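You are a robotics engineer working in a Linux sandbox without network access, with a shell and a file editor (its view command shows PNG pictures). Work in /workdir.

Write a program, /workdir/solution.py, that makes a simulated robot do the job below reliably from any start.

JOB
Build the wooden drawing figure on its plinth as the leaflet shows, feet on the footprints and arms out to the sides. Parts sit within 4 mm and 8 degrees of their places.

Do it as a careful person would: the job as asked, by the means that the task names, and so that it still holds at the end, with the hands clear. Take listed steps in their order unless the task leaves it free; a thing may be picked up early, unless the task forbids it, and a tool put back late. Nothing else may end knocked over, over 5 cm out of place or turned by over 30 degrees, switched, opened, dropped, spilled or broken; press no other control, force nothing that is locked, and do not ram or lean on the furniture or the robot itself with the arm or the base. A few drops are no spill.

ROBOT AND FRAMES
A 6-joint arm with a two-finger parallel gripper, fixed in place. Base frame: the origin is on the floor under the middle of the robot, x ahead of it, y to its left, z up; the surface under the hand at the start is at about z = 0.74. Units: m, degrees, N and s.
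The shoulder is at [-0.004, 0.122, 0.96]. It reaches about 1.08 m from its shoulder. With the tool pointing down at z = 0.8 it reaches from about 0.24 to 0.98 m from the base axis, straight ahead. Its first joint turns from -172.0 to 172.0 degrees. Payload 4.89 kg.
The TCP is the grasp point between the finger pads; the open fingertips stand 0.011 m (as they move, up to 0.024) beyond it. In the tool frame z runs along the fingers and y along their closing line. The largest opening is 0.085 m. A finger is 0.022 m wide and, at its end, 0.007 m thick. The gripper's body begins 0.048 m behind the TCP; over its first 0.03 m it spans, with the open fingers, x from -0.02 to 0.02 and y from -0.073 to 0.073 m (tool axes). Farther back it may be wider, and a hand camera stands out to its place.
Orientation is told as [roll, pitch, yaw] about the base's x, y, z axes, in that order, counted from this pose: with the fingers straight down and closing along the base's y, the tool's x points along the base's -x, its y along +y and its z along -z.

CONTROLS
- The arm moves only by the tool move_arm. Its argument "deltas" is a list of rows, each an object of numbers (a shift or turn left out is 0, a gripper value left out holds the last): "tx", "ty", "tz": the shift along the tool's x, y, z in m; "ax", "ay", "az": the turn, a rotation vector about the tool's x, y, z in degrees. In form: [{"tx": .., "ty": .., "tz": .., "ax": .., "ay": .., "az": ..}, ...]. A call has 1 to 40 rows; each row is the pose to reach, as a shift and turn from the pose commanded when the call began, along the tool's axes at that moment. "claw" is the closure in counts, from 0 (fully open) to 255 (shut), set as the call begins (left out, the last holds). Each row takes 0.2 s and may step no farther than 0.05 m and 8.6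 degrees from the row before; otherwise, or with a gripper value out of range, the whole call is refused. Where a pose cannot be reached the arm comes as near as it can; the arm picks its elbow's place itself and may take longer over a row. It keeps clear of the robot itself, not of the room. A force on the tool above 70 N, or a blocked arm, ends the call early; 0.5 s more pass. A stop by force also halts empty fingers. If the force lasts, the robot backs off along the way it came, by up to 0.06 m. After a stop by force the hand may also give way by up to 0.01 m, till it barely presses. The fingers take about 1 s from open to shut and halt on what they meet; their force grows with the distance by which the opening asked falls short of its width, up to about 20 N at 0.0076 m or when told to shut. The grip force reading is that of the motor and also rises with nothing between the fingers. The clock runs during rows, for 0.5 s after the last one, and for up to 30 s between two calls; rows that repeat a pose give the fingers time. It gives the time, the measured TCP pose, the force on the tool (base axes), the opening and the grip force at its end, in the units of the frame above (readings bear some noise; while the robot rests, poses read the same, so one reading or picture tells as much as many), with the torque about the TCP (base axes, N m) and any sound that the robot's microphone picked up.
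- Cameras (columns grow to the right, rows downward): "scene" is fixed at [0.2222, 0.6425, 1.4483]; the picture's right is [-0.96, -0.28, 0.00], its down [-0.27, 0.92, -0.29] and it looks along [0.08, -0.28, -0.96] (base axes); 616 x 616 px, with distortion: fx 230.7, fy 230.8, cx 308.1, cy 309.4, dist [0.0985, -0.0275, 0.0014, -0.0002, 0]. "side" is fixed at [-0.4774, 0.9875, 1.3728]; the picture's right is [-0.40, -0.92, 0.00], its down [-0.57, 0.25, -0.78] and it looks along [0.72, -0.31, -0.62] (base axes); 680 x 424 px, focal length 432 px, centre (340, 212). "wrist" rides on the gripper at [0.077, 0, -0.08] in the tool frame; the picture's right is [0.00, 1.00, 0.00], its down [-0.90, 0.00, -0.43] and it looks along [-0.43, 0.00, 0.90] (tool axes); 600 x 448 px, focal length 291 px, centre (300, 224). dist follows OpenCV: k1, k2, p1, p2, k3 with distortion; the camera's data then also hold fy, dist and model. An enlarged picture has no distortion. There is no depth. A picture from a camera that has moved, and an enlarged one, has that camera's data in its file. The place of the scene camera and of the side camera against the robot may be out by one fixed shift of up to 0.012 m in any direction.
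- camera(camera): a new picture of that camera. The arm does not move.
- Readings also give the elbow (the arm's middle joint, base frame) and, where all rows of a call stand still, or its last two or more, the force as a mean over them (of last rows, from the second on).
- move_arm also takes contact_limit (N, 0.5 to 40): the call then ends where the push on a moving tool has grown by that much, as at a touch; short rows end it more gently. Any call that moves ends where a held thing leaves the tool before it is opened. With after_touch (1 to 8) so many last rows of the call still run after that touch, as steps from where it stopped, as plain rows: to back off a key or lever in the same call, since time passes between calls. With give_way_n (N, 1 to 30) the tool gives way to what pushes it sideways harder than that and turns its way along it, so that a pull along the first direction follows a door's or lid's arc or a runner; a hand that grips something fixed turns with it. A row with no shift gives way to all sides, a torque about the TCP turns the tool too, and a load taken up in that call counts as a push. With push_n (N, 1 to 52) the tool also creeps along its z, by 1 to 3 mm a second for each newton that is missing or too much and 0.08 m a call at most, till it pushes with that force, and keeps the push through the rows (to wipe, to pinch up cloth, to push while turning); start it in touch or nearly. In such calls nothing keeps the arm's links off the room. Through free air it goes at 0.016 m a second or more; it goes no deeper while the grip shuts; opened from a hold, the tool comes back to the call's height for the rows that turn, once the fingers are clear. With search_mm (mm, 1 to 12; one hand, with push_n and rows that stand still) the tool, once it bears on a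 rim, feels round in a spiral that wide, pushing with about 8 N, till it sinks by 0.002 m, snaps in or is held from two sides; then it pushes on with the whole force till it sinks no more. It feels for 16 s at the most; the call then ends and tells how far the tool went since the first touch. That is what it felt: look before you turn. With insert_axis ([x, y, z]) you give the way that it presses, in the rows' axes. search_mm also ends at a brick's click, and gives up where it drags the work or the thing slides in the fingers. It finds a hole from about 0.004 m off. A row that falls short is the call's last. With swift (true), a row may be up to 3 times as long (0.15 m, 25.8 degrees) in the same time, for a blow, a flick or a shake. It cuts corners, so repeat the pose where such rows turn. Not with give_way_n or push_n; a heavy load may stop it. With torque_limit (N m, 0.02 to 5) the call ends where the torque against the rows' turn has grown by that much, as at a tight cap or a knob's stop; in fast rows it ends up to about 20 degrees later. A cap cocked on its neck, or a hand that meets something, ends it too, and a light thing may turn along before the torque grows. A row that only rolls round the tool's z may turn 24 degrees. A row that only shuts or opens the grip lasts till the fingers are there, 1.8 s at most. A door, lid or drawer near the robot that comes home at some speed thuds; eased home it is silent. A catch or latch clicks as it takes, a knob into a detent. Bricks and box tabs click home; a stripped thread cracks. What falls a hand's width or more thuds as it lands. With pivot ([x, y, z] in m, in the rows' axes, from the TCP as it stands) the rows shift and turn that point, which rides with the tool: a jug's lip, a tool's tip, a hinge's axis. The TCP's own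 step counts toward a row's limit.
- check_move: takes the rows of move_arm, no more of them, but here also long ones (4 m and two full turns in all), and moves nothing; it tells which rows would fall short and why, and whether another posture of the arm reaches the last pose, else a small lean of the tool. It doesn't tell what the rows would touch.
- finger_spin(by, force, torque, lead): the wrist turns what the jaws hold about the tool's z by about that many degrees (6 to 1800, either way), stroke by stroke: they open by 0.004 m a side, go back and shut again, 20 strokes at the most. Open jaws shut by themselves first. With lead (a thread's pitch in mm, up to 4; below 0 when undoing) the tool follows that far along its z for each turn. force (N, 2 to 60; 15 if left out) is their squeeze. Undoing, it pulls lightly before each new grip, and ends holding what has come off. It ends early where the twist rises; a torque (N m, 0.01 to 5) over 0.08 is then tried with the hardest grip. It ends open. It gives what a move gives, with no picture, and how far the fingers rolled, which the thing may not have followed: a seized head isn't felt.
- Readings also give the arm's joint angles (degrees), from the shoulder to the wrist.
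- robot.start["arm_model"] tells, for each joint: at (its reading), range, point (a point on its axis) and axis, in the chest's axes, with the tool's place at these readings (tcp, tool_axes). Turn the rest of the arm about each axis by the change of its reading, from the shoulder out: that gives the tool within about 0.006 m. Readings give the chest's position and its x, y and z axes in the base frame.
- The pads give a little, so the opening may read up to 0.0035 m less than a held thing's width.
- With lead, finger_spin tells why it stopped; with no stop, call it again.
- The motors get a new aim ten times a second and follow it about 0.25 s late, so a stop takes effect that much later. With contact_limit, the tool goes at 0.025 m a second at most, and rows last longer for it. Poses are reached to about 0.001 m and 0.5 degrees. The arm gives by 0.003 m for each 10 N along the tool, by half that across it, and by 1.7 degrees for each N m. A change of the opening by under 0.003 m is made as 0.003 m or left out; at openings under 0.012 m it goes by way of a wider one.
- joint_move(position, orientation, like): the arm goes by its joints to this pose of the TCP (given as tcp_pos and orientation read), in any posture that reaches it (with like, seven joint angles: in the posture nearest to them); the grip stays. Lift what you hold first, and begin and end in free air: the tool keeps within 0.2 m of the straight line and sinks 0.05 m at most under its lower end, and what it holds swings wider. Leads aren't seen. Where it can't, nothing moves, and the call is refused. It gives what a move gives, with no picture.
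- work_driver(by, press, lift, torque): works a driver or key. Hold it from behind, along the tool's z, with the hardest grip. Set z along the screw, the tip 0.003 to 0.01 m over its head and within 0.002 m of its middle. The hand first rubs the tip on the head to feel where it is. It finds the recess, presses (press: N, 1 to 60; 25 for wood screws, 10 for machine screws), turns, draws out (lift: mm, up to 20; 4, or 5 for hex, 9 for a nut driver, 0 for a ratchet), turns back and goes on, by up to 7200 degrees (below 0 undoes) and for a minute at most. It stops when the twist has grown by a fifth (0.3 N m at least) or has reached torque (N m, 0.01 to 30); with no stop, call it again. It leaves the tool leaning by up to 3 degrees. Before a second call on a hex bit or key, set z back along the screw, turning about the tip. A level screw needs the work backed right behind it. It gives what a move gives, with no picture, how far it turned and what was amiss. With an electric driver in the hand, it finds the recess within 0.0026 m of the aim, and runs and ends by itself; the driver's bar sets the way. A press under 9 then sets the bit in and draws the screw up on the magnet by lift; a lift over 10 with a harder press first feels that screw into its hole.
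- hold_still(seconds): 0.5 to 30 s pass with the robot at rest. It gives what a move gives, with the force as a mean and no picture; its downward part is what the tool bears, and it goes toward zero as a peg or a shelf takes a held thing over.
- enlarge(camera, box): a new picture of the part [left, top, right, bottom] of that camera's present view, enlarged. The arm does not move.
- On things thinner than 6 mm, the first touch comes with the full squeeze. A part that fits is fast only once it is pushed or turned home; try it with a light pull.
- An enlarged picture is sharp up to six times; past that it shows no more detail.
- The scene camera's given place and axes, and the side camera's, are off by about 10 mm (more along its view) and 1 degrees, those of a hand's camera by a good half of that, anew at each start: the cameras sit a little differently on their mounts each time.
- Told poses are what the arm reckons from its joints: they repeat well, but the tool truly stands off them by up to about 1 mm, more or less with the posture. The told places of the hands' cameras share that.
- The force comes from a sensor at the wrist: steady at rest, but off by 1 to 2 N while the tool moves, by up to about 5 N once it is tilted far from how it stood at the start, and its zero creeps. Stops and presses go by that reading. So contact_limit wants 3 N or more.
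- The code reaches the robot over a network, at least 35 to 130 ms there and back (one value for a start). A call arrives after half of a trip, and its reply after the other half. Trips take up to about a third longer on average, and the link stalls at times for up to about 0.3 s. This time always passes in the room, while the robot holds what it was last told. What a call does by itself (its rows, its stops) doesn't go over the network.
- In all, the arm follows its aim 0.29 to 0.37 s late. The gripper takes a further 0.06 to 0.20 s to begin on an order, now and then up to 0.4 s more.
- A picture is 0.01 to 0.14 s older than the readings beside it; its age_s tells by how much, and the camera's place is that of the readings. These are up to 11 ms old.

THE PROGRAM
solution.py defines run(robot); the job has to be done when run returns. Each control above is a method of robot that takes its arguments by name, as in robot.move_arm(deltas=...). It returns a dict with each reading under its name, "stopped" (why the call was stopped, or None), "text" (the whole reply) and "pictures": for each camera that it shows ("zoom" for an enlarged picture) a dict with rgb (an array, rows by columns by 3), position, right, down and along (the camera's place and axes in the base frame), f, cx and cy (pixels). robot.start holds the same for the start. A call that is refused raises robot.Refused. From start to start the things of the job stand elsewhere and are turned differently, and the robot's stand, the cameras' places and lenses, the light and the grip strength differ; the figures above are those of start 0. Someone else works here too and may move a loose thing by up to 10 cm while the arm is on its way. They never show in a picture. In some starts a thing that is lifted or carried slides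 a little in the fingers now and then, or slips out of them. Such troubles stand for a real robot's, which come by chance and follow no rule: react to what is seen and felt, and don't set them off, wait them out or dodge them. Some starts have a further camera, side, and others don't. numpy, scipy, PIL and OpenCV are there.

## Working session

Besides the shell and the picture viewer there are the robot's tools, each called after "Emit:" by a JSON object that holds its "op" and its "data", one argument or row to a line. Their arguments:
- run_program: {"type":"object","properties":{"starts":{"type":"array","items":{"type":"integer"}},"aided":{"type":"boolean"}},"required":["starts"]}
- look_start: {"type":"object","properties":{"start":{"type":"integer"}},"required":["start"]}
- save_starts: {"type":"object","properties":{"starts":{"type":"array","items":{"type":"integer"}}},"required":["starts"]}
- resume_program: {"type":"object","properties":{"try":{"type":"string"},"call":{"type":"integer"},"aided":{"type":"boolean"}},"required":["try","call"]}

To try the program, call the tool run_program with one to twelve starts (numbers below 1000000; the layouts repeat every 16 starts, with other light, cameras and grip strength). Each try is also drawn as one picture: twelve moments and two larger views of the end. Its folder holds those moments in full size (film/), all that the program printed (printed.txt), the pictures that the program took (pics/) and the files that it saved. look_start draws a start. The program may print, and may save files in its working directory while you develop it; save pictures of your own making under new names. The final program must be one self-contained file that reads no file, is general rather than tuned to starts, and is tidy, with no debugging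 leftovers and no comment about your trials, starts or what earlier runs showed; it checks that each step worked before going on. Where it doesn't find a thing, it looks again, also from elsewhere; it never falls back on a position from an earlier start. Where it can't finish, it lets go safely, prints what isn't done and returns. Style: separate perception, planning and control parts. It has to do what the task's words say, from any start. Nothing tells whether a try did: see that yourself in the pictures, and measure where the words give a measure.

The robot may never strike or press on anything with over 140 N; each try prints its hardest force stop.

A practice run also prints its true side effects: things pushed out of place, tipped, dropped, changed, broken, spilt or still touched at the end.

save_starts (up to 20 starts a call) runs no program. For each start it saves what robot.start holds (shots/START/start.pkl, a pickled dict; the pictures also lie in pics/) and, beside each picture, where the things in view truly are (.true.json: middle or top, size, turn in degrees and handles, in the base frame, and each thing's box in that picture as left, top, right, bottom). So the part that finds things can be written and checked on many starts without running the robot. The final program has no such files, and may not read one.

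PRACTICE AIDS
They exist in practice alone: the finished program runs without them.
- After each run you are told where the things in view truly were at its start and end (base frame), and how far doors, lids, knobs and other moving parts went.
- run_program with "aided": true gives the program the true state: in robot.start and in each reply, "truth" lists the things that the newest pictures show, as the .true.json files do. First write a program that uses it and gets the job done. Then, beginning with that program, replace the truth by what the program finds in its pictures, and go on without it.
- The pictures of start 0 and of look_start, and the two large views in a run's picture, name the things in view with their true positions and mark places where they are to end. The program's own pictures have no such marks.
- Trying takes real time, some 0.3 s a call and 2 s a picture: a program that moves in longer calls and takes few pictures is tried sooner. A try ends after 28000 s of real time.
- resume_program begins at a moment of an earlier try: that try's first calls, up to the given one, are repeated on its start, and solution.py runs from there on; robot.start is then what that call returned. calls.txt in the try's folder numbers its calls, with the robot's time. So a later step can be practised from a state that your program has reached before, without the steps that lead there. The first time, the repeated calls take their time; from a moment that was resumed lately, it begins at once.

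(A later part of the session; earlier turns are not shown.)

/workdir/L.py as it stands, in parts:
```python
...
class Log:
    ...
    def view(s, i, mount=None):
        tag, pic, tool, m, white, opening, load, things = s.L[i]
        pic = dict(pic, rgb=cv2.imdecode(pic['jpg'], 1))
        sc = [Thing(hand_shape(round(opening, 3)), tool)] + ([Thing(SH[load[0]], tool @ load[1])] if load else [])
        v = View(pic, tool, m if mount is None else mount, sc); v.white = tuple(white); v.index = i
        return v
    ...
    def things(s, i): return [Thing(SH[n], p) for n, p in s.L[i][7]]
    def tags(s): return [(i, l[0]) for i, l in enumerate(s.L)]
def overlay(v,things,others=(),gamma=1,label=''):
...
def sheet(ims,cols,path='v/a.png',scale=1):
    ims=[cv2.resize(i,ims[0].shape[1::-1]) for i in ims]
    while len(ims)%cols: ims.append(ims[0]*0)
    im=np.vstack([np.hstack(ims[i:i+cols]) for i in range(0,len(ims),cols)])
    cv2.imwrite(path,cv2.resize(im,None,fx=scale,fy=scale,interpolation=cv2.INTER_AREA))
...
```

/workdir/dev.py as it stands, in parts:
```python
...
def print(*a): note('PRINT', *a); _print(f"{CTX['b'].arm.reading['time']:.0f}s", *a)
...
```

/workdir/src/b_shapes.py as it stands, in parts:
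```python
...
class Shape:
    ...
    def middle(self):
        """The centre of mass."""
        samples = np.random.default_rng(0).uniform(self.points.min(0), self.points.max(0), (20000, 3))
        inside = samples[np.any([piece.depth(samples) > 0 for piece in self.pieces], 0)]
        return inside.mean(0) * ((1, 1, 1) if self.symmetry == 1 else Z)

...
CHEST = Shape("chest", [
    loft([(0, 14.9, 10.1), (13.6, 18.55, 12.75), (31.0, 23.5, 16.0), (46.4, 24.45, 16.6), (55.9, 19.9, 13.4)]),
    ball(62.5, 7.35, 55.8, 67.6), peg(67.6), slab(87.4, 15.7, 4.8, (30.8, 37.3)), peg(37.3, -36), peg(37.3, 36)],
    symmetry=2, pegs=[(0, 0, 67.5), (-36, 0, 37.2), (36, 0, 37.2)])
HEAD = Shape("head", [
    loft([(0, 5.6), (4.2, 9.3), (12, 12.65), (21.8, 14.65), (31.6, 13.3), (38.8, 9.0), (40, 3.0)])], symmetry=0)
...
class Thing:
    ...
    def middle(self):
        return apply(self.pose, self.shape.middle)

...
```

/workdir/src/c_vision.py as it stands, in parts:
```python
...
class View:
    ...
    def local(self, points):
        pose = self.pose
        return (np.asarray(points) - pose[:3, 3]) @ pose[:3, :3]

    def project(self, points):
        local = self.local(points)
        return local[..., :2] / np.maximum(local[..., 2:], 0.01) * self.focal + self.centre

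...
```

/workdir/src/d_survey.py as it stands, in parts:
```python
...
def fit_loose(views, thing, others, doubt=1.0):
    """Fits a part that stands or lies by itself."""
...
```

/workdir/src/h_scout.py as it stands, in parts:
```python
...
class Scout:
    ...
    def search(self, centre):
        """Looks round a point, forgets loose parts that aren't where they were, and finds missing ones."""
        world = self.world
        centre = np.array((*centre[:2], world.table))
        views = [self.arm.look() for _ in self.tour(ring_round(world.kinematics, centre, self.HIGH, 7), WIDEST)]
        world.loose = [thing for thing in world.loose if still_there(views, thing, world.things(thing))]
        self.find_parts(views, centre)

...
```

```bash
cd /workdir && cat src/a_geometry.py src/b_shapes.py
```

```text
"""Builds the wooden drawing figure on its plinth, in the order of the leaflet."""
import copy
import functools
import itertools
from collections import Counter
from dataclasses import dataclass, field, replace

import cv2
import numpy as np
from scipy import ndimage
from scipy.optimize import linear_sum_assignment
from scipy.spatial import ConvexHull, cKDTree
from scipy.spatial.transform import Rotation

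# ======================================================================================
# Geometry. Lengths are metres, poses are 4 x 4 matrices.
# ======================================================================================

MM = 0.001
DEG = np.pi / 180
X, Y, Z = np.eye(3)
TOOL_DOWN = np.diag([-1.0, 1.0, -1.0])


def unit(v):
    return np.asarray(v, float) / (np.linalg.norm(v) + 1e-12)


def turn(rotvec):
    return cv2.Rodrigues(np.asarray(rotvec, float))[0]


def turn_vector(rotation):
    return Rotation.from_matrix(rotation).as_rotvec()


def pose_of(position=(0, 0, 0), rotation=np.eye(3)):
    pose = np.eye(4)
    pose[:3, :3], pose[:3, 3] = rotation, position
    return pose


def inverse(pose):
    return pose_of(-pose[:3, :3].T @ pose[:3, 3], pose[:3, :3].T)


def apply(pose, points):
    return np.asarray(points) @ pose[:3, :3].T + pose[:3, 3]


def shifted(pose, offset):
    return pose_of(pose[:3, 3] + offset, pose[:3, :3])


def yaw_of(pose):
    return np.arctan2(pose[1, 0], pose[0, 0])


def wrap(angle):
    return (angle + np.pi) % (2 * np.pi) - np.pi


def heading(angle):
    return np.array([np.cos(angle), np.sin(angle), 0.0])


def angle_between(a, b):
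    return np.arccos(np.clip(unit(a) @ unit(b), -1, 1))


def swing(a, b):
    """The smallest rotation that takes direction a to direction b."""
    axis = np.cross(a, b)
    if np.linalg.norm(axis) < 1e-9:
        axis = np.cross(a, X if abs(a[0]) < 0.9 else Y)
    return turn(unit(axis) * angle_between(a, b))


def gap(a, b):
    """Distance and angle between two poses."""
    return np.linalg.norm(a[:3, 3] - b[:3, 3]), np.linalg.norm(turn_vector(a[:3, :3].T @ b[:3, :3]))


def inset(points, area):
    """How far level points lie inside the convex hull of the area's points."""
    walls = ConvexHull(area).equations
    return -np.max(points @ walls[:, :2].T + walls[:, 2], -1)


class Trouble(Exception):
    """A step that did not work."""


class NoWay(Trouble):
    """A move that could not be made, with nothing touched."""


# ======================================================================================
# The kit. Each shape is a union of convex pieces, given in mm. Its origin is the middle
# of its underside at the socket, z is up, and +y points to the figure's back.
# ======================================================================================

PEG_LENGTH = 10.2 * MM
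PEG_RADIUS = 3.0 * MM


def loft(sections, x=0.0, y=0.0, sides=40):
    """Points of stacked ellipses (z, half width[, half depth])."""
    a = np.arange(sides) * 2 * np.pi / sides
    return np.concatenate([np.c_[x + s[1] * np.cos(a), y + s[-1] * np.sin(a), np.full(sides, s[0])]
                           for s in sections])


def ball(centre, radius, bottom, top, x=0.0):
    a = np.linspace(*np.arcsin(np.clip((np.array([bottom, top]) - centre) / radius, -1, 1)), 8)
    return loft(list(zip(centre + radius * np.sin(a), radius * np.cos(a))), x)


def peg(z, x=0.0, y=0.0):
    return loft([(z, 2.95), (z + 8.9, 2.95), (z + 10.1, 1.8)], x, y, 20)


def slab(width, length, corner, heights, x=0.0, y=0.0):
    a = np.linspace(0, np.pi / 2, 6)
    return np.array([(x + sx * (width / 2 - corner + corner * np.cos(t)),
                      y + sy * (length / 2 - corner + corner * np.sin(t)), z)
                     for sx in (-1, 1) for sy in (-1, 1) for t in a for z in heights])


class Piece:
    """A convex solid, with the look that it has against its surroundings."""

    def __init__(self, points, look="wood"):
        hull = ConvexHull(np.asarray(points, float) * MM)
        self.points = hull.points[hull.vertices]
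        self.faces = hull.points[hull.simplices]
        self.planes = np.unique(hull.equations.round(5), axis=0)
        self.look = look

    def depth(self, points):
        """How far points lie inside; negative outside."""
        return -(points @ self.planes[:, :3].T + self.planes[:, 3]).max(1)

    def hides(self, eye, points, margin):
        """Whether the piece, grown by the margin, stands between the eye and each point."""
        near = self.planes[:, :3] @ eye + self.planes[:, 3] - margin
        far = points @ self.planes[:, :3].T + self.planes[:, 3] - margin
        share = near / (near - far + 1e-12)
        enter = np.where(near > 0, np.where(far < 0, share, 2.0), 0.0).max(1)
        leave = np.where((near <= 0) & (far > 0), share, 1.0).min(1)
        return enter < leave


class Shape:
    def __init__(self, name, pieces, symmetry=1, pegs=()):
        self.name = name
        self.pieces = [piece if isinstance(piece, Piece) else Piece(piece) for piece in pieces]
        self.points = np.concatenate([piece.points for piece in self.pieces])
        self.symmetry = symmetry  # equal looks per turn about z; 0 for a round part
        self.pegs = np.array(pegs, float).reshape(-1, 3) * MM

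    @functools.lru_cache(maxsize=None)
    def skin(self, spacing):
        """Points all over the surface."""
        faces = np.concatenate([piece.faces for piece in self.pieces])
        count = int(np.linalg.norm(faces - np.roll(faces, 1, 1), axis=2).max() / spacing) + 2
        shares = np.array([(i, j, count - i - j) for i in range(count + 1) for j in range(count + 1 - i)]) / count
        points = (shares @ faces).reshape(-1, 3)
        cells = np.round(points / spacing).astype(np.int64) @ (1, 1 << 12, 1 << 24)
        return points[np.unique(cells, return_index=True)[1]]

    def middle(self):
        """The centre of mass."""
        samples = np.random.default_rng(0).uniform(self.points.min(0), self.points.max(0), (20000, 3))
        inside = samples[np.any([piece.depth(samples) > 0 for piece in self.pieces], 0)]
        return inside.mean(0) * ((1, 1, 1) if self.symmetry == 1 else Z)

    @property
    def squat(self):
        return self.middle[2] < 20 * MM

    def rests(self):
        """The poses in which the shape can rest on a level floor at the origin, the upright one first."""
        faces = ConvexHull(self.points).equations
        downs, heights = faces[:, :3], -faces[:, 3] - faces[:, :3] @ self.middle
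        chosen = [-Z]
        for index in np.argsort(heights):
            down = downs[index]
            lowest = heights[index] <= np.max((self.points - self.middle) @ down_cone(down, 14 * DEG).T, 0).min() + 2e-5
            known = any(angle_between(pose[:3, :3] @ down, other) < 25 * DEG
                        for pose in alike(self, np.eye(4)) for other in chosen)
            if lowest and not known:
                chosen.append(down)
        return [stood(self, swing(down, -Z), (0, 0, 0)) for down in chosen]


def down_cone(down, angle):
    return np.array([swing(Z, down) @ unit(Z + angle * heading(k * 45 * DEG)) for k in range(8)])


def stood(shape, rotation, spot):
    """The pose with this rotation that has the shape's middle over the spot and its lowest point level with it."""
    return pose_of(spot - np.r_[rotation[:2] @ shape.middle, np.min(shape.points @ rotation[2])], rotation)


def alike(shape, pose):
    """The poses in which a shape looks the same."""
    count = shape.symmetry or 24
    return [pose @ pose_of(rotation=turn(Z * 2 * np.pi * k / count)) for k in range(count)]


FOOT = Shape("foot", [
    [(side * (w - bevel), y + end * bevel, z)
     for w, y, end in ((6.3, 11.0, -1), (8.5, 5.5, 0), (10.45, -20.3, 0), (6.5, -31.1, 1))
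     for side in (-1, 1) for z, bevel in ((0, 0.35), (0.35, 0), (13.25, 0), (13.6, 0.35))],
    ball(18.0, 7.45, 13.4, 23.2), peg(23.2)], pegs=[(0, 0, 23.2)])
SHIN = Shape("shin", [
    loft([(0, 6.55), (36.1, 9.15), (50.1, 7.85)]), ball(54.3, 8.4, 50, 60.2), peg(60.2)],
    symmetry=0, pegs=[(0, 0, 60.0)])
THIGH = Shape("thigh", [
    loft([(0, 8.15), (20.7, 10.35), (42.2, 12.0), (56.0, 10.15)]), ball(60.6, 10.4, 55.9, 68.0), peg(68.0)],
    symmetry=0, pegs=[(0, 0, 67.9)])
PELVIS = Shape("pelvis", [
    loft([(0, 26.15, 15.6), (12.5, 27.0, 16.3), (23.5, 24.1, 14.55), (30.9, 16.95, 10.15)]),
    ball(35.7, 11.4, 30.8, 43.8), peg(43.8)], symmetry=2, pegs=[(0, 0, 43.8)])
CHEST = Shape("chest", [
    loft([(0, 14.9, 10.1), (13.6, 18.55, 12.75), (31.0, 23.5, 16.0), (46.4, 24.45, 16.6), (55.9, 19.9, 13.4)]),
    ball(62.5, 7.35, 55.8, 67.6), peg(67.6), slab(87.4, 15.7, 4.8, (30.8, 37.3)), peg(37.3, -36), peg(37.3, 36)],
    symmetry=2, pegs=[(0, 0, 67.5), (-36, 0, 37.2), (36, 0, 37.2)])
HEAD = Shape("head", [
    loft([(0, 5.6), (4.2, 9.3), (12, 12.65), (21.8, 14.65), (31.6, 13.3), (38.8, 9.0), (40, 3.0)])], symmetry=0)
UPPER_ARM = Shape("upper arm", [
    loft([(0, 6.6), (2, 8.2), (4.5, 9.2), (7.5, 9.88), (10, 9.8), (12.5, 9.2), (15, 7.65), (17, 5.15), (18.35, 1.4)]),
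    loft([(6, 5.9), (18.6, 8.15), (32.6, 7.85), (45, 6.3)])[:, ::-1] + (0, 0, 8.85),
    loft([(0, 5.8), (2, 6.95), (4.8, 8.05), (7.8, 8.48), (10.8, 8.1), (13.6, 7.0), (15.55, 5.9)], 51), peg(15.6, 51)],
    pegs=[(51, 0, 15.6)])
FOREARM = Shape("forearm", [
    loft([(0, 6.75), (13.1, 7.9), (46.2, 5.3)]),
    loft([(46.1, 4.7, 2.5), (52.7, 7.75, 4.4), (60.5, 7.95, 4.45), (68.5, 5.05, 2.8), (70.3, 2.1, 1.3)])], symmetry=2)
PLINTH = Shape("plinth", [
    Piece(loft([(0, 60.0), (0.5, 61.3), (1.8, 61.8), (17.5, 61.8), (19.3, 61.1), (20, 59.3)], sides=72), "dark"),
    Piece(slab(22.2, 47.3, 7.3, (20.5, 20.7), -15, -3.4), "light"),
    Piece(slab(22.2, 47.3, 7.3, (20.5, 20.7), 15, -3.4), "light"),
    peg(20.7, -15, 8.15), peg(20.7, 15, 8.15)], pegs=[(-15, 8.15, 20), (15, 8.15, 20)])


@dataclass(eq=False)
class Thing:
    shape: Shape
    pose: np.ndarray

    @property
    def points(self):
        return apply(self.pose, self.shape.points)

    @property
    def middle(self):
        return apply(self.pose, self.shape.middle)

    @property
    def upright(self):
        return self.pose[2, 2] > np.cos(12 * DEG)

    def turn_from(self, pose):
        """The angle by which the thing is turned from a pose, not counting turns that leave it looking the same."""
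        if not self.shape.symmetry:
            return angle_between(self.pose[:3, 2], pose[:3, 2])
        return min(gap(self.pose, other)[1] for other in alike(self.shape, pose))


@dataclass(eq=False)
class Step:
    """A place in the figure: a part that goes down onto pegs (step, number of its peg)."""
    name: str
    shape: Shape
    pegs: list = field(default_factory=list)
    yaw: float = 0.0
    thing: Thing = None

    @property
    def parents(self):
        return [parent for parent, _ in self.pegs]

    def drawn(self, plinth):
        """The part's pose as the leaflet draws it."""
        if not self.pegs:
            return plinth
        seats = [apply(parent.drawn(plinth), parent.shape.pegs[number]) for parent, number in self.pegs]
        return pose_of(np.mean(seats, 0), turn(Z * (yaw_of(plinth) + self.yaw)))

    @property
    def socket(self):
        """Where the part's origin belongs, on the pegs as they stand now."""
        return np.mean([apply(parent.thing.pose, parent.shape.pegs[number]) for parent, number in self.pegs], 0)

    @property
    def play(self):
        """About how far the part may lean on its peg (radians): the arms' weight tips the parts from the chest up."""
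        return {PLINTH: 0.001, FOOT: 0.003, SHIN: 0.008, THIGH: 0.01, PELVIS: 0.01, HEAD: 0.02}.get(self.shape, 0.07)

    def yaw_error(self, plinth):
        count = self.shape.symmetry
        return count and abs(wrap((yaw_of(self.thing.pose) - yaw_of(plinth) - self.yaw) * count)) / count

    @property
    def yaw_limit(self):
        return (4 if self.shape in (CHEST, UPPER_ARM) else 8) * DEG

    def seat(self, plinth):
        """The part's pose on the pegs as they stand now."""
        up = np.mean([parent.thing.pose[:3, 2] for parent in self.parents], 0)
        yaw = yaw_of(plinth) + self.yaw
        if len(self.pegs) == 2:
            first, second = (apply(parent.thing.pose, parent.shape.pegs[number]) for parent, number in self.pegs)
            yaw = np.arctan2(*(second - first)[1::-1])
        return pose_of(self.socket, swing(Z, up) @ turn(Z * yaw))


def leaflet_steps():
    sides = ("right", "left")
    plinth = Step("plinth", PLINTH)
    feet = [Step(f"{side} foot", FOOT, [(plinth, k)]) for k, side in enumerate(sides)]
    shins = [Step(f"{side} shin", SHIN, [(foot, 0)]) for foot, side in zip(feet, sides)]
    thighs = [Step(f"{side} thigh", THIGH, [(shin, 0)]) for shin, side in zip(shins, sides)]
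    pelvis = Step("pelvis", PELVIS, [(thigh, 0) for thigh in thighs])
    chest = Step("chest", CHEST, [(pelvis, 0)])
    head = Step("head", HEAD, [(chest, 0)])
    arms = [Step(f"{side} upper arm", UPPER_ARM, [(chest, k + 1)], np.pi * (1 - k)) for k, side in enumerate(sides)]
    forearms = [Step(f"{side} forearm", FOREARM, [(arm, 0)]) for arm, side in zip(arms, sides)]
    return [plinth, *feet, *shins, *thighs, pelvis, chest, head, *arms, *forearms]


# The hand, as boxes in the tool frame: (half width, inner y, outer y, back z, front z), mirrored in y.

CAMERA_ON_TOOL = pose_of((0.077, 0, -0.08), Rotation.from_matrix(
    np.array([[0, 1, 0], [-0.9033, 0, -0.429], [-0.429, 0, 0.9033]]).T).as_matrix())
WIDEST = 0.085


def fingertips(opening):
    """How far the fingertips stand beyond the TCP."""
    return 0.023 - 0.012 * (max(opening - 0.015, 0) / 0.07) ** 2


def finger_boxes(opening):
    side, tip = opening / 2, fingertips(opening)
    return np.array([(0.011, side, side + 0.007, tip - 0.038, tip),
                     (0.0135, side + 0.005, side + 0.014, tip - 0.045, tip - 0.014),
                     (0.016, side + 0.003, side + 0.024, -0.048, tip - 0.034),
                     (0.02, side + 0.003, min(side + 0.045, 0.068), -0.048, tip - 0.048),
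                     (0.02, -0.001, min(side + 0.055, 0.073), -0.08, -0.048)])


@functools.lru_cache(maxsize=None)
def hand_shape(opening):
    return Shape("hand", [[(x, side * y, z) for x in (-half, half) for y in (inner, outer) for z in (back, front)]
                          for half, inner, outer, back, front in finger_boxes(opening) / MM for side in (-1, 1)])


def hand_bottom(tool, opening):
    return np.min(hand_shape(round(opening, 3)).points @ tool[2, :3]) + tool[2, 3]
```

```bash
cd /workdir && cat src/e_kinematics.py src/g_arm.py; cat L.py sub.py dev.py drop.py
```

```text
# ======================================================================================
# Planning, part 1: what the arm reaches, the room that it takes up, and its ways
# ======================================================================================

class Kinematics:
    """The arm in its elbow-up posture, with lengths from the robot's own model."""

    def __init__(self, start):
        model = start["arm_model"]
        chest = pose_of(start["chest position"], np.array(start["chest axes"]).T)
        points = apply(chest, np.array(model["point"]))
        tcp = apply(chest, np.array(model["tcp"]))
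        tool_z = chest[:3, :3] @ model["tool_axes"][2]
        lateral = chest[:3, :3] @ model["axis"][1]
        self.base = points[0]
        self.offsets = (points[[1, 3, 5]] - self.base) @ lateral
        flat = points - np.outer((points - self.base) @ lateral, lateral)
        self.upper, self.fore = np.linalg.norm(flat[3] - flat[1]), np.linalg.norm(flat[4] - flat[3])
        self.hand = (tcp - points[5]) @ tool_z
        self.wrist = np.linalg.norm(tcp - self.hand * tool_z - points[5])
        limits = np.array(model["range"])[[0, 1, 3, 4, 5, 6]] + np.outer([5, 5, 12, 8, 30, 8], (1, -1))
        limits[1, 0] = -4  # leaning farther back, the upper arm meets the robot's body
        limits[4, 0] = 30
        self.limits = np.radians(limits)

    def solve(self, tool):
        """Joint angles for a tool pose, or None if there are none."""
        z = tool[:3, 2]
        out = tool[:3, 3] - self.hand * z - self.base
        radius = np.hypot(out[0], out[1])
        if radius < self.offsets[2] + 0.05:
            return None
        pan = np.arctan2(out[1], out[0]) - np.arcsin(self.offsets[2] / radius)
        radial, lateral = heading(pan), heading(pan + np.pi / 2)
        rise = np.arctan2(z @ radial, -z[2])
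        axis = np.cos(rise) * radial + np.sin(rise) * Z
        r, h = out @ radial - self.wrist * np.cos(rise), out[2] - self.wrist * np.sin(rise)
        bend = (r * r + h * h - self.upper ** 2 - self.fore ** 2) / (2 * self.upper * self.fore)
        if abs(bend) > 1:
            return None
        bend = np.arccos(bend)
        lift = np.arctan2(r, h) - np.arctan2(self.fore * np.sin(bend), self.upper + self.fore * np.cos(bend))
        return np.array([pan, lift, bend, lift + bend + rise, np.arccos(z @ lateral),
                         np.arctan2(tool[:3, 1] @ axis, -tool[:3, 0] @ axis)])

    def reaches(self, tool):
        joints = self.solve(tool)
        return joints is not None and np.all((joints > self.limits[:, 0]) & (joints < self.limits[:, 1]))

    def forward(self, joints):
        """The tool's pose, and the links as capsules (end, end, radius)."""
        pan, lift, bend, pitch, lean, roll = joints
        radial, lateral = heading(pan), heading(pan + np.pi / 2)
        rise = pitch - lift - bend
        axis, down = np.cos(rise) * radial + np.sin(rise) * Z, np.sin(rise) * radial - np.cos(rise) * Z
        z = np.cos(lean) * lateral + np.sin(lean) * down
        other = np.cos(lean) * down - np.sin(lean) * lateral
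        x, y = -np.cos(roll) * axis - np.sin(roll) * other, np.sin(roll) * axis - np.cos(roll) * other
        elbow = self.base + self.upper * (np.sin(lift) * radial + np.cos(lift) * Z)
        inner = elbow + self.fore * (np.sin(lift + bend) * radial + np.cos(lift + bend) * Z) + self.offsets[1] * lateral
        wrist = inner + (self.offsets[2] - self.offsets[1]) * lateral
        crossing = wrist + self.wrist * axis
        tool = pose_of(crossing + self.hand * z, np.c_[x, y, z])
        return tool, [(self.base + self.offsets[0] * lateral, elbow + self.offsets[0] * lateral, 0.065),
                      (elbow + self.offsets[1] * lateral, inner, 0.055),
                      (inner - 0.025 * lateral, wrist + 0.01 * lateral, 0.048),
                      (wrist - 0.025 * axis, crossing, 0.048),
                      (crossing - 0.025 * z, tool[:3, 3] - 0.12 * z, 0.044),
                      (*apply(tool, [(0.082, -0.012, -0.09), (0.082, 0.012, -0.09)]), 0.028),
                      (*apply(tool, [(0.03, 0, -0.11), (0.075, 0, -0.105)]), 0.022)]

    def nearest_reached(self, tool):
        """The pose moved toward the robot or away from it until it is in reach, or None."""
        inward = unit((self.base - tool[:3, 3]) * (1, 1, 0))
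        poses = (shifted(tool, inward * k * 0.02) for k in sorted(range(-15, 16), key=abs))
        return next((pose for pose in poses if self.reaches(pose)), None)


class Space:
    """The table and what stands on it, as points that the arm has to keep clear of."""
    ROOMY = 0.025
    TIGHT = 0.003
    LINK_MARGIN = 0.008

    def __init__(self, kinematics, table, fixed, things):
        self.kinematics, self.table = kinematics, table
        self.points = np.concatenate([fixed] + [apply(thing.pose, thing.shape.skin(4 * MM)) for thing in things])
        self.points = self.points[np.argsort(-self.points[:, 2])]
        self.depths = -self.points[:, 2]

    def floor_under(self, thing):
        return max(self.table, thing.points[:, 2].min())

    def above(self, height):
        return self.points[:np.searchsorted(self.depths, -height)]

    def posture_clearance(self, joints, opening, load=None):
        """The least distance from the arm, the hand and its load to anything, up to a little more than ROOMY."""
        tool, links = self.kinematics.forward(joints)
        least = 1.5 * self.ROOMY
        for start, end, radius in links:
            bottom = min(start[2], end[2]) - radius - self.LINK_MARGIN
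            least = min(least, bottom - self.table)
            out, along = self.above(bottom - least) - start, end - start
            if len(out):
                out -= np.clip(out @ along / (along @ along), 0, 1)[:, None] * along
                least = min(least, np.sqrt(np.einsum("ij,ij->i", out, out).min()) - radius - self.LINK_MARGIN)
        bottom = hand_bottom(tool, opening)
        least = min(least, bottom - self.table + MM, box_clearance(apply(inverse(tool), self.above(bottom - least)),
                                                                   finger_boxes(opening)))
        if load is not None:
            pose, corners = tool @ load.pose, load.shape.points
            bottom = np.min(corners @ pose[2, :3]) + pose[2, 3]
            local = apply(inverse(pose), self.above(bottom - least))
            outside = np.maximum(corners.min(0) - local, local - corners.max(0)).max(1)
            least = min(least, bottom - self.table, outside.min(initial=1.0))
        return least

    def clearance(self, tool, opening, load=None):
        if not self.kinematics.reaches(tool):
            return -1.0
        return self.posture_clearance(self.kinematics.solve(tool), opening, load)

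    def stretch(self, start, end):
        """Postures about a centimetre apart on the way between two tool poses."""
        first, last = self.kinematics.solve(start), self.kinematics.solve(end)
        count = int(np.abs(last - first) @ (90, 90, 60, 36, 36, 34) * 0.6 + np.abs(last[5] - first[5]) * 14) + 2
        return np.linspace(first, last, count + 1)[1:]

    def route(self, start, goal, opening, load=None):
        """Tool poses along the lowest way that keeps clear of everything."""
        if self.kinematics.solve(start) is None or not self.kinematics.reaches(goal):
            raise NoWay("a pose is out of reach")
        ends = min(self.posture_clearance(self.kinematics.solve(pose), opening, load) for pose in (start, goal))
        best, best_score = None, -np.inf
        for vias in self.detours(start, goal):
            stops, postures, score = [start, *vias, goal], [], 1.0
            for index in range(len(stops) - 1):
                stretch = self.stretch(stops[index], stops[index + 1])
                sideways = np.linalg.norm((stops[index] - stops[index + 1])[:2, 3]) + 0.1 * gap(*stops[index:index + 2])[1]
                wanted = np.clip(0.15 * sideways, 2 * self.TIGHT, self.ROOMY)
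                if index in (0, len(stops) - 2) and sideways < 0.12:
                    wanted = min(wanted, ends - MM)
                for joints in stretch:
                    least = self.posture_clearance(joints, opening, load)
                    if least < wanted:
                        score = min(score, least / max(wanted, MM) if least > min(self.TIGHT, ends - MM) else -np.inf)
                    if score <= best_score:
                        break
                postures += list(stretch)
                if score <= best_score:
                    break
            if score > best_score:
                best, best_score = postures, score
            if best_score >= 1:
                break
        if best is None:
            raise NoWay("there is no clear way")
        return [self.kinematics.forward(joints)[0] for joints in best[:-1]] + [goal]

    def detours(self, start, goal):
        """Stops between two tool poses: none, then ever higher ones, then such that swerve on the way up or down."""
        def raised(pose, height, aside=0):
            rise = max(min(start[2, 3], goal[2, 3]) + height - pose[2, 3], 0)
            return self.kinematics.nearest_reached(shifted(pose, Z * rise + aside))

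        yield []
        for height in (0.03, 0.06, 0.1, 0.15, 0.2, 0.26, 0.32, 0.4):
            first, last = raised(start, height), raised(goal, height)
            if first is None or last is None:
                continue
            yield [first, last]
            middle = self.kinematics.forward((self.kinematics.solve(first) + self.kinematics.solve(last)) / 2)[0]
            for pull in (0.12, 0.24):
                drawn_in = shifted(middle, unit((self.kinematics.base - middle[:3, 3]) * (1, 1, 0)) * pull)
                if self.kinematics.reaches(drawn_in):
                    yield [first, drawn_in, last]
        for aside in (0.08 * heading(angle * DEG) for angle in range(0, 360, 45)):
            for stops in ([raised(start, 0.1, aside), raised(start, 0.38, aside), raised(goal, 0.38)],
                          [raised(start, 0.38), raised(goal, 0.38, aside), raised(goal, 0.1, aside)]):
                if all(stop is not None for stop in stops):
                    yield stops


def box_clearance(local, boxes):
    """The least distance from points in the tool frame to the hand's boxes."""
    local = np.c_[np.abs(local[:, :2]), local[:, 2]]
    x, y, z = local[(local[:, 0] < 0.06) & (local[:, 1] < 0.115)].T[:, :, None]
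    half, inner, outer, back, front = boxes.T
    return np.max([x - half, inner - y, y - outer, back - z, z - front], 0).min(initial=1.0)


# ======================================================================================
# Control, part 1: the arm, the fingers and the wrist camera
# ======================================================================================

class Arm:
    def __init__(self, robot):
        self.robot, self.reading = robot, robot.start
        self.lens = robot.start["pictures"]["wrist"]
        self.mount, self.white = np.eye(4), (0.0, 0.0, 0.0)
        self.aim = self.pose
        self.load = None  # the held thing, in the tool frame
        self.grasp = None

    @property
    def pose(self):
        rotation = Rotation.from_euler("xyz", self.reading["orientation"], degrees=True).as_matrix()
        return pose_of(self.reading["tcp_pos"], rotation @ TOOL_DOWN)

    @property
    def opening(self):
        return max(self.reading["opening"], 0.0)

    @property
    def held(self):
        return self.load and Thing(self.load.shape, self.pose @ self.load.pose)

    @property
    def force(self):
        return np.array(self.reading.get("mean force", self.reading["contact_force"]))

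    def send(self, poses, rest, **options):
        """One call through the poses; tells whether it ran to its end."""
        back, rows = inverse(self.aim), []
        for pose in poses:
            step = back @ pose
            values = np.r_[step[:3, 3], turn_vector(step[:3, :3]) / DEG]
            rows.append(dict(zip(("tx", "ty", "tz", "ax", "ay", "az"), map(float, values))))
        try:
            self.reading = self.robot.move_arm(deltas=rows + rows[-1:] * rest, **options)
        except self.robot.Refused as refusal:
            self.aim = self.pose
            raise Trouble(f"a move was refused: {refusal}")
        self.reckon(poses[-1])
        if self.load and (self.opening < 0.003 or "left the tool" in (self.reading["stopped"] or "")):
            name, self.load = self.load.shape.name, None
            raise Trouble(f"the {name} slipped out of the fingers")
        return not self.reading["stopped"] and gap(self.pose, poses[-1])[0] < 0.012

    def reckon(self, asked):
        """Keeps track of the commanded pose. The arm follows it in coarse steps, so readings correct it only slowly."""
        distance, angle = gap(asked, self.pose)
        if self.reading["stopped"] or distance > 0.012:
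            self.aim = self.pose
        elif np.linalg.norm(self.force) > 3:
            self.aim = asked
        else:
            error = inverse(asked) @ self.pose
            self.aim = asked @ pose_of(error[:3, 3] * max(0.15, 1 - 1.0 * MM / (distance + 1e-9)),
                                       turn(turn_vector(error[:3, :3]) * max(0.08, 1 - 0.5 * DEG / (angle + 1e-9))))

    def follow(self, way, rest=2, **options):
        """Runs along a finely drawn way, more slowly with a part in the fingers."""
        poses, last, stride = [], self.aim, 0.024 if self.load else 0.042
        for pose, following in zip(way, way[1:]):
            distance, angle = gap(last, following)
            if distance > min(0.02 + 0.01 * len(poses), stride) or angle > 7.6 * DEG:
                poses.append(pose)
                last = pose
        poses.append(way[-1])
        while poses:
            some = list(itertools.takewhile(lambda pose: gap(self.aim, pose)[1] < 165 * DEG, poses[:36]))
            poses = poses[len(some):]
            if not self.send(some, 0 if poses else rest, **options):
                if self.reading["stopped"]:
                    raise Trouble(f"the arm was stopped on its way ({self.reading['stopped']})")
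                raise NoWay("the arm fell short")

    def slide(self, goal, stride=0.02, rest=2, **options):
        """A straight move; tells whether it ran to its end."""
        start = self.aim
        distance, angle = gap(start, goal)
        count = int(np.clip(max(distance / stride, angle / (5 * DEG)), 0, 35)) + 1
        spin = turn_vector(goal[:3, :3] @ start[:3, :3].T)
        return self.send([pose_of(start[:3, 3] + share * (goal - start)[:3, 3], turn(share * spin) @ start[:3, :3])
                          for share in np.arange(1, count + 1) / count], rest, **options)

    @staticmethod
    def claw_for(opening):
        return int(np.clip(round((0.0853 - opening) / 0.000334), 0, 255))

    def set_fingers(self, opening):
        self.send([self.aim], 2, claw=self.claw_for(opening))

    def grip(self, thing, grasp):
        """Shuts the fingers on a thing; tells whether they stopped at its width."""
        load = Thing(thing.shape, inverse(self.pose) @ thing.pose)
        self.set_fingers(0)
        if abs(self.opening - grasp.width + 0.0005) < 0.003:
            self.load, self.grasp = load, grasp
        return self.load is not None

    def release(self):
        self.load = None
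        self.set_fingers(self.grasp.opening)

    def look(self, points=None, margin=1.15):
        """A picture from the wrist, enlarged round the points if there are any."""
        tool = self.pose
        whole = View(self.lens, tool, self.mount)
        pixels = np.array([(0, 0), whole.size]) if points is None else np.clip(whole.project(points) + 0.5, 0, whole.size)
        low, high = pixels.min(0), pixels.max(0)
        half = np.clip(np.max((high - low + 12) / whole.size) * margin, 0.17, 0.999) * whole.size / 2
        middle = np.clip((low + high) / 2, half + 0.01, whole.size - half - 0.01)
        box = [float(value) for value in np.r_[middle - half, middle + half]]
        screens = [Thing(hand_shape(round(self.opening, 3)), tool)] + [self.held] * bool(self.load)
        view = View(self.robot.enlarge(camera="wrist", box=box)["pictures"]["zoom"], tool, self.mount, screens)
        view.white = self.white
        return view


import sys, types, pickle, time, glob
src = ''.join(open(f).read() for f in sorted(glob.glob('/workdir/src/*.py')))
exec(compile(src, 'sol', 'exec'), globals())
np.set_printoptions(precision=2, suppress=True, linewidth=170)
SH = {s.name: s for s in (FOOT, SHIN, THIGH, PELVIS, CHEST, HEAD, UPPER_ARM, FOREARM, PLINTH)}
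class Log:
    def __init__(s, r):
        s.L, s.start, s.misc = pickle.load(open(glob.glob(f'/workdir/runs/{r}/log.pkl')[0], 'rb'))
        s.kin = Kinematics(s.start)
    def view(s, i, mount=None):
        tag, pic, tool, m, white, opening, load, things = s.L[i]
        pic = dict(pic, rgb=cv2.imdecode(pic['jpg'], 1))
        sc = [Thing(hand_shape(round(opening, 3)), tool)] + ([Thing(SH[load[0]], tool @ load[1])] if load else [])
        v = View(pic, tool, m if mount is None else mount, sc); v.white = tuple(white); v.index = i
        return v
    def load(s, i): l = s.L[i][6]; return l and Thing(SH[l[0]], l[1])
    def things(s, i): return [Thing(SH[n], p) for n, p in s.L[i][7]]
    def tags(s): return [(i, l[0]) for i, l in enumerate(s.L)]
def overlay(v,things,others=(),gamma=1,label=''):
    im=(255*(v.rgb[:,:,::-1]/255.)**gamma).astype(np.uint8).copy()
    for t in things:
        sc=v.pixel_size(t.pose[:3,3])
        pts,nr,lk=outline(v,t,list(things)+list(others),max(4,.0007/sc))
        if not len(pts): continue
        off,w=find_edges(v,v.project(pts),nr,lk,max(3,.0008/sc))
        met=np.max(w*(np.abs(off)*sc<max(.0003,sc)),1)
        for u,m in zip(v.project(pts),met):
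            cv2.circle(im,tuple(np.round(u).astype(int).tolist()),1,(0,255,0) if m>.2 else (0,200,255) if m>.08 else (0,0,255),-1)
    if label: cv2.putText(im,str(label),(5,25),0,.7,(255,0,255),2)
    return im
def sheet(ims,cols,path='v/a.png',scale=1):
    ims=[cv2.resize(i,ims[0].shape[1::-1]) for i in ims]
    while len(ims)%cols: ims.append(ims[0]*0)
    im=np.vstack([np.hstack(ims[i:i+cols]) for i in range(0,len(ims),cols)])
    cv2.imwrite(path,cv2.resize(im,None,fx=scale,fy=scale,interpolation=cv2.INTER_AREA))
def ps(P): return f'{P[:3,3]*1000} rv {turn_vector(P[:3,:3])/DEG}'
def world_at(g,i):
    w=World(g.kin); w.table=g.misc['table']; w.fixed=g.misc['fixed']; w.spots=g.misc['spots']; w.margins=g.misc['margins']
    T=g.things(i); P=T[0].pose
    for st in w.steps:
        for t in T:
            if t.shape is st.shape and np.linalg.norm(t.pose[:3,3]-st.drawn(P)[:3,3])<.012 and not st.thing: st.thing=t; T.remove(t); break
    w.loose=T
    return w
def why(space,tool,grasp):
    k=space.kinematics; out=[]
    for p in (tool, backed_off(tool), shifted(tool, Z*LIFT), backed_off(tool, STAND_OFF/2)):
        j=k.solve(p)
        out.append('far' if j is None else 'lim'+str(np.nonzero((j<=k.limits[:,0])|(j>=k.limits[:,1]))[0]) if not k.reaches(p) else '%.1f'%(1000*space.clearance(p,grasp.opening)))
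    return out
def sub(path, old, new, count=1):
    s=open(path).read(); assert old in s, (path, old[:60]); open(path,'w').write(s.replace(old,new,count))
def between(path, a, b, new):
    s=open(path).read(); i=s.index(a); j=s.index(b,i) if b else len(s); open(path,'w').write(s[:i]+new+s[j:])


# ---------------- development hooks (not part of the final program) ----------------
import pickle, time as _time
np.set_printoptions(precision=2, suppress=True, linewidth=200)
LOG, NOTES, CTX = [], [], {}
def note(*a):
    NOTES.append(f"[{CTX['b'].arm.reading['time']:.0f}|{len(LOG)}] " + ' '.join(str(x) for x in a))
def ps(P): return f'{P[:3,3]*1000} rv {turn_vector(P[:3,:3])/DEG}'
def _wrap(owner, name, after=None, before=None):
    old = owner[name] if isinstance(owner, dict) else getattr(owner, name)
    def new(*a, **k):
        if before: before(*a, **k)
        r = old(*a, **k)
        if after: after(r, *a, **k)
        return r
    if isinstance(owner, dict): owner[name] = new
    else: setattr(owner, name, new)
G = globals()
def _look(v, arm, *a, **k):
    import sys
    f = sys._getframe(2); names = []
    while f and len(names) < 3:
        if not f.f_code.co_name.startswith('<') and f.f_code.co_name != 'new': names.append(f.f_code.co_name)
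        f = f.f_back
    v.index = len(LOG); w = CTX['b'].world
    LOG.append(('/'.join(names), dict(jpg=cv2.imencode('.jpg', v.rgb, [1, 97, cv2.IMWRITE_JPEG_SAMPLING_FACTOR, cv2.IMWRITE_JPEG_SAMPLING_FACTOR_444])[1], f=v.focal, cx=v.centre[0]+.5, cy=v.centre[1]+.5), v.tool, v.mount, v.white, arm.opening,
                arm.load and (arm.load.shape.name, arm.load.pose), [(t.shape.name, t.pose) for t in w.things()]))
_wrap(Arm, 'look', _look)
idx = lambda views: [v.index for v in views]
_wrap(G, 'calibrate', lambda r, *a: note('calib', ps(r[0]), 'plinth', ps(r[1].pose), round(r[1].support, 2)))
_wrap(G, 'identify', lambda r, v, g, o: note('ident', idx(v), g[0].middle[:2], ' '.join(f'{s.name}{"" if t.upright else "~"}:{m:.2f}' for s, (m, t) in sorted(r.items(), key=lambda x: -x[1][0])[:3])))
_wrap(G, 'share_out', lambda r, *a: note('found', [t.shape.name + ('' if t.upright else '~') for t in r]))
_wrap(G, 'still_there', lambda r, v, t, o: r or note('gone', t.shape.name, t.middle))
_wrap(G, 'stray_wood', lambda r, v, *a: r and note('stray', v.index))
def _held(r, view, load):
    vs = [view.from_tool()]; spin = .05*(load.shape.symmetry > 0); pads = pose_of(Z*.015)
    for n, sp in (('tight', [.0003, .0007, .0004, .025, .007, spin]), ('loose', [.0015, .0007, .0015, .025, .03, spin])):
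        b = fit(vs, load, sp, pads); d = b.pose[:3, 3] - load.pose[:3, 3]; ray = unit(load.pose[:3, 3] - vs[0].pose[:3, 3])
        note('  held', view.index, n, b.state[:3]*1000, b.state[3:]/DEG, 'perp %.2f ray %.2f' % (1000*(d @ np.cross(Y, ray)), 1000*(d@ray)), round(b.support, 2), round(b.length*1000))
    if not r[1]: note('  SLID', ps(inverse(pads) @ r[0].pose @ inverse(load.pose) @ pads), round(r[0].support, 2))
_wrap(G, 'fit_held', _held)
def _fig(r, views, steps, others):
    P = CTX['b'].world.plinth
    for st, b in r.items():
        note('  fig', idx(views), st.name, 'state', b.state[:3]*1000, 'off', ps(inverse(st.drawn(P)) @ st.thing.pose), round(b.support, 2), round(b.length*1000))
_wrap(G, 'fit_figure', _fig)
def _loc(self, views, thing, doubt=1.):
    b = fit_loose(views, thing, self.world.things(thing), doubt); n = fit_loose(views[-1:], Thing(thing.shape, b.pose), self.world.things(thing), .1)
    note('  locate', idx(views), thing.shape.name, b.state[:3]*1000, b.state[3:]/DEG, round(b.support, 2), round(n.support, 2))
_wrap(Scout, 'locate', before=_loc)
_wrap(Builder, 'carry_out', before=lambda s, m: note('=====', m.step.name if m.step else 'stage ' + m.thing.shape.name, m.thing.middle, 'cost %.2f' % m.cost, 'lean %d -> %d' % tuple(angle_between((p @ m.grasp.tool)[:3, 2], -Z)/DEG for p in (m.thing.pose, m.goal)), 'w', m.grasp.width, 'to', m.goal[:3, 3]))
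_wrap(Arm, 'grip', lambda r, a, t, g: note('  grip', r, a.opening, round(g.width, 4), 'F', a.force))
_wrap(Arm, 'release', before=lambda a: note('  release F', a.force))
_old_send = Arm.send
def _send(a, *x, **k):
    f0 = a.force
    try:
        r = _old_send(a, *x, **k)
        if k.get('contact_limit') == 9: note('  INSERT err', (a.pose - x[0][-1])[:3, 3]*1000, 'dF tool', a.pose[:3, :3].T @ (a.force - f0))
        if not r and not a.reading['stopped']: note('  SHORT', ps(x[0][-1]), ps(a.pose), a.reading['text'][:300])
        return r
    finally:
        heard = [l for l in a.reading['text'].split('\n') if 'heard' in l]
        if a.reading['stopped'] or heard: note('  STOP', str(a.reading['stopped'])[:60], heard, round(a.opening, 4), a.pose[:3, 3]*1000, a.force)
Arm.send = _send
_wrap(Scout, 'review', before=lambda s, p: note('REVIEW', p))
_wrap(Scout, 'search', before=lambda s, p: note('search', p))
_print = print
def print(*a): note('PRINT', *a); _print(f"{CTX['b'].arm.reading['time']:.0f}s", *a)
_wrap(Builder, '__init__', lambda r, b, robot: CTX.update(b=b))
_run = run
def run(robot):
    try: _run(robot)
    finally:
        import resource; note('RSS', resource.getrusage(0).ru_maxrss // 1024, 'cpu', round(_time.process_time()))
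        open('notes.txt', 'w').write('\n'.join(NOTES)); w = CTX['b'].world
        pickle.dump((LOG, {k: v for k, v in robot.start.items() if k in ('arm_model', 'chest position', 'chest axes')}, dict(fixed=w.fixed, spots=w.spots, margins=w.margins, table=w.table)), open('log.pkl', 'wb'))


# ---------------- rehearsal of dropped parts (not part of the final program) ----------------
DROPS = dict(n=0, seen=set())
_old_follow = Arm.follow
def _follow(a, way, rest=2, **k):
    b = CTX['b']
    if 'rng' not in DROPS:
        DROPS['rng'] = np.random.default_rng(int(a.lens['rgb'].sum()))
    rng = DROPS['rng']; step = b.world.open_steps[0] if b.world.open_steps else None
    if a.load and step and step.name not in DROPS['seen'] and len(way) > 8 and a.load.shape is step.shape:
        DROPS['seen'].add(step.name)
        if DROPS['n'] < 6 and rng.random() < {FOOT: .6, PELVIS: .8, UPPER_ARM: .8, HEAD: .4, FOREARM: .3}.get(step.shape, .1):
            DROPS['n'] += 1
            cut = int(rng.integers(1, len(way) - 4)); _old_follow(a, way[:cut], 0)
            th = a.held; a.load = None; DROPS['shape'] = th.shape.name
            note('DROP', step.name, 'from', apply(inverse(b.world.plinth), th.middle)*1000)
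            a.load = Thing(th.shape, inverse(a.pose) @ th.pose); keep = a.load
            rows = way[cut:cut + 16:2]
            a.load = None; a.send(rows, 2, claw=a.claw_for(a.grasp.opening))
            raise Trouble(f'the {th.shape.name} was dropped on purpose')
    return _old_follow(a, way, rest, **k)
Arm.follow = _follow
TRUTH = []
def _init(r, b, robot):
    old = robot.enlarge
    def enlarge(**k):
        out = old(**k); TRUTH.append((len(LOG), out.get('truth'))); return out
    robot.enlarge = enlarge
_wrap(Builder, '__init__', _init)
def _reviewed(r, s, p):
    back = inverse(s.world.plinth)
    note('AFTER', [(t.shape.name, (apply(back, t.middle)*1000).round().tolist(), (-t.pose[2, :3]).round(2).tolist()) for t in s.world.loose if t.shape.name == DROPS.get('shape') or not t.upright],
         'missing', [x.name for x in s.world.missing], 'next', s.world.open_steps[0].name if s.world.open_steps else None)
_wrap(Scout, 'review', _reviewed)
_run2 = run
def run(robot):
    try: _run2(robot)
    finally: pickle.dump(TRUTH, open('truth.pkl', 'wb'))
```

```bash
cd /workdir && ls runs | tail -30 && cat > q.py <<'EOF'
from L import *
g=Log('019_start100')
print([t for t in g.tags() if 300<=t[0]<=316])
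ims=[]
for i in (311,312):
    v=g.view(i); T=g.things(i)
    ims.append(overlay(v,[t for t in T if t.shape is CHEST or t.shape is HEAD],T,.7,i))
sheet(ims,2)
EOF
python3 q.py; grep -n "=====" runs/019_start100/notes.txt | tail -12
```

```text
011_start7
011_start8
012_start7
013_start16
013_start21
013_start22
013_start26
013_start28
013_start31
014_start6
014_start7
015_start7
016_start33
016_start34
016_start44
016_start47
017_start100
017_start101
017_start102
017_start103
017_start96
017_start97
017_start98
017_start99
018_start97
018_start98
019_start100
019_start96
019_start97
019_start99
[(300, 'take/carry_out/work_on'), (301, 'check_grasp/set_down/carry_out'), (302, 'views_from/take/carry_out'), (303, 'views_from/take/carry_out'), (304, 'take/carry_out/work_on'), (305, 'take/carry_out/work_on'), (306, 'check_grasp/set_down/carry_out'), (307, 'views_from/take/carry_out'), (308, 'views_from/take/carry_out'), (309, 'take/carry_out/work_on'), (310, 'take/carry_out/work_on'), (311, 'views_from/aim/fit_on'), (312, 'views_from/aim/fit_on'), (313, 'check_grasp/set_down/set_aside'), (314, 'views_from/check_plinth/review'), (315, 'views_from/front_views/check_figure'), (316, 'views_from/front_views/check_figure')]
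145:[736|191] ===== stage pelvis [0.17 0.75 0.76] cost 4.37 lean 11 -> 67 w 0.054 to [0.09 0.67 0.75]
153:[770|195] ===== pelvis [0.12 0.56 0.76] cost 0.16 lean 0 -> 0 w 0.032600000000000004 to [0.28 0.65 0.91]
164:[818|204] ===== chest [0.15 0.83 0.77] cost 0.01 lean 0 -> 0 w 0.0332 to [0.28 0.65 0.96]
174:[860|213] ===== head [0.42 0.35 0.76] cost 0.01 lean 0 -> 0 w 0.0293 to [0.28 0.65 1.02]
188:[940|231] ===== stage head [0.39 0.39 0.75] cost 2.77 lean 10 -> 72 w 0.0293 to [0.42 0.36 0.74]
197:[977|235] ===== head [0.42 0.36 0.76] cost 0.00 lean 0 -> 0 w 0.0293 to [0.28 0.65 1.02]
208:[1018|244] ===== right upper arm [0.33 0.45 0.75] cost 0.89 lean 0 -> 0 w 0.016100000000000003 to [0.25 0.67 0.99]
223:[1096|262] ===== right upper arm [0.42 0.58 0.76] cost 1.72 lean 0 -> 0 w 0.016100000000000003 to [0.25 0.67 0.99]
244:[1184|281] ===== left upper arm [0.09 0.78 0.75] cost 2.96 lean 10 -> 14 w 0.016100000000000003 to [0.3  0.62 0.99]
260:[1267|298] ===== stage upper arm [0.19 0.61 0.75] cost 2.97 lean 1 -> 1 w 0.0692 to [0.12 0.73 0.75]
268:[1312|302] ===== stage upper arm [0.1  0.72 0.75] cost 10.14 lean 38 -> 51 w 0.0692 to [0.09 0.75 0.75]
275:[1353|307] ===== left upper arm [0.12 0.76 0.75] cost 3.46 lean 20 -> 24 w 0.016100000000000003 to [0.3  0.62 1.  ]
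```

View /workdir/v/a.png

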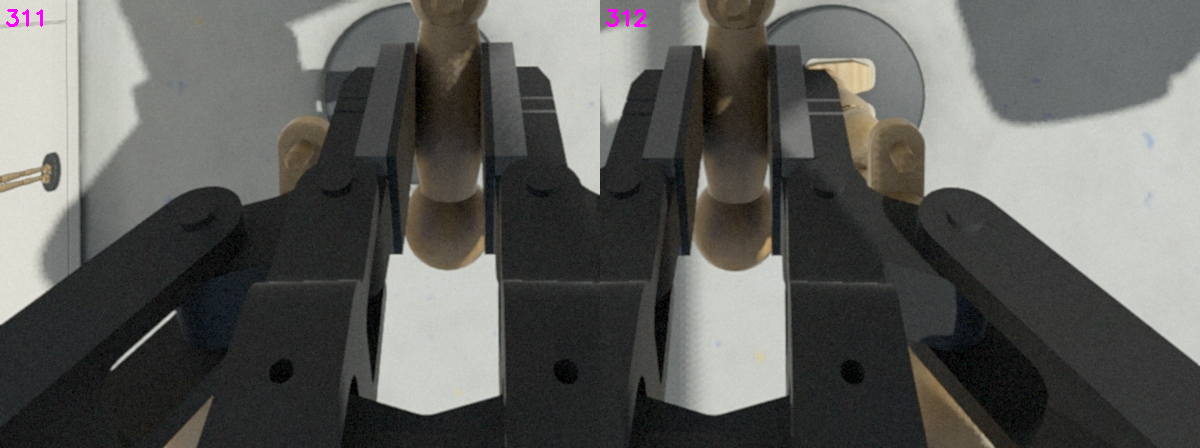

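```bash
cd /workdir && cat > q.py <<'EOF'
from L import *
import re,os
rows=[]
for r in sys.argv[1:]:
    g=Log(r)
    for line in open(f'runs/{r}/notes.txt'):
        m=re.search(r'locate \[([\d, ]+)\] ([a-z ]+) \[',line)
        if not m: continue
        ids=[int(x) for x in m[1].split(',')]
        views=[g.view(i) for i in ids]; T=g.things(ids[-1])
        v=views[0]
        c=[t for t in T if t.shape.name==m[2] and t.middle[2]<.8]
        if not c: continue
        t=min(c,key=lambda t:np.linalg.norm(v.project(t.middle)-v.size/2)+1e5*(v.local(t.middle)[2]<0.03))
        o=[x for x in T if x is not t]
        b=fit_loose(views,t,o,1. if len(ids)==2 else .15); n=fit_loose(views[-1:],Thing(t.shape,b.pose),o,.1)
        rows.append((b.support,b.presence,n.support,n.presence,r,ids,m[2],t.upright))
rows.sort()
print(len(rows))
for x in rows[:25]: print('%.2f %.2f | %.2f %.2f'%x[:4],*x[4:])
print()
rows.sort(key=lambda x:x[3])
for x in rows[:12]: print('%.2f %.2f | %.2f %.2f'%x[:4],*x[4:])
EOF
export OMP_NUM_THREADS=1; (time python3 q.py 019_start100 019_start96 019_start97 019_start99 > o1.txt 2>&1) & (python3 q.py 016_start33 016_start34 016_start44 016_start47 013_start16 013_start21 013_start22 013_start26 013_start28 013_start31 > o2.txt 2>&1); wait; cat o1.txt o2.txt
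```

```text
107
0.69 0.95 | 0.90 1.00 019_start100 [174, 175, 176] pelvis False
0.71 0.94 | 0.87 0.97 019_start100 [174, 175] pelvis False
0.73 0.94 | 0.84 0.93 019_start100 [191, 192, 193] pelvis False
0.74 0.96 | 0.91 0.98 019_start100 [302, 303, 305] upper arm False
0.76 0.92 | 0.93 0.99 019_start100 [302, 303] upper arm False
0.77 0.89 | 0.80 0.93 019_start100 [195, 196] pelvis True
0.78 0.89 | 0.75 0.88 019_start100 [195, 196, 198] pelvis True
0.79 0.97 | 0.98 1.00 019_start97 [98, 99] foot True
0.79 0.95 | 0.82 0.96 019_start100 [191, 192] pelvis False
0.79 0.97 | 0.87 0.98 019_start100 [204, 205, 207] chest True
0.79 0.95 | 0.88 0.94 019_start100 [213, 214, 216] head True
0.79 0.98 | 0.88 0.99 019_start100 [231, 232] head False
0.79 0.97 | 0.84 0.96 019_start100 [204, 205] chest True
0.80 0.98 | 0.91 0.98 019_start100 [307, 308] upper arm True
0.80 0.96 | 0.79 0.92 019_start100 [231, 232, 233] head False
0.82 0.94 | 0.80 0.94 019_start100 [153, 154] pelvis True
0.82 0.98 | 0.83 0.98 019_start100 [244, 245, 247] upper arm True
0.83 0.94 | 0.85 0.94 019_start100 [153, 154, 156] pelvis True
0.83 0.95 | 0.86 0.96 019_start100 [213, 214] head True
0.83 0.98 | 0.93 0.98 019_start100 [307, 308, 310] upper arm True
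0.84 0.89 | 0.80 0.89 019_start100 [135, 136] thigh True
0.84 0.90 | 0.86 0.92 019_start100 [135, 136, 138] thigh True
0.84 0.96 | 0.88 0.95 019_start97 [89, 90, 91] pelvis True
0.84 0.98 | 0.96 1.00 019_start97 [98, 99, 101] foot True
0.84 0.95 | 0.85 0.96 019_start97 [187, 188, 190] chest True

0.85 0.89 | 0.84 0.86 019_start100 [144, 145, 147] thigh True
0.78 0.89 | 0.75 0.88 019_start100 [195, 196, 198] pelvis True
0.86 0.90 | 0.87 0.88 019_start100 [144, 145] thigh True
0.84 0.89 | 0.80 0.89 019_start100 [135, 136] thigh True
0.92 0.93 | 0.88 0.90 019_start100 [117, 118] shin True
0.87 0.95 | 0.82 0.91 019_start97 [161, 162] pelvis True
0.80 0.96 | 0.79 0.92 019_start100 [231, 232, 233] head False
0.88 0.93 | 0.88 0.92 019_start100 [126, 127, 129] shin True
0.85 0.94 | 0.86 0.92 019_start97 [143, 144] pelvis True
0.84 0.90 | 0.86 0.92 019_start100 [135, 136, 138] thigh True
0.94 0.95 | 0.92 0.93 019_start97 [125, 126] thigh True
0.73 0.94 | 0.84 0.93 019_start100 [191, 192, 193] pelvis False
Traceback (most recent call last):
  File "/workdir/q.py", line 6, in <module>
    for line in open(f'runs/{r}/notes.txt'):
                ~~~~^^^^^^^^^^^^^^^^^^^^^^^
FileNotFoundError: [Errno 2] No such file or directory: 'runs/013_start16/notes.txt'
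real	0m12.042s
user	0m11.820s
sys	0m0.196s
```

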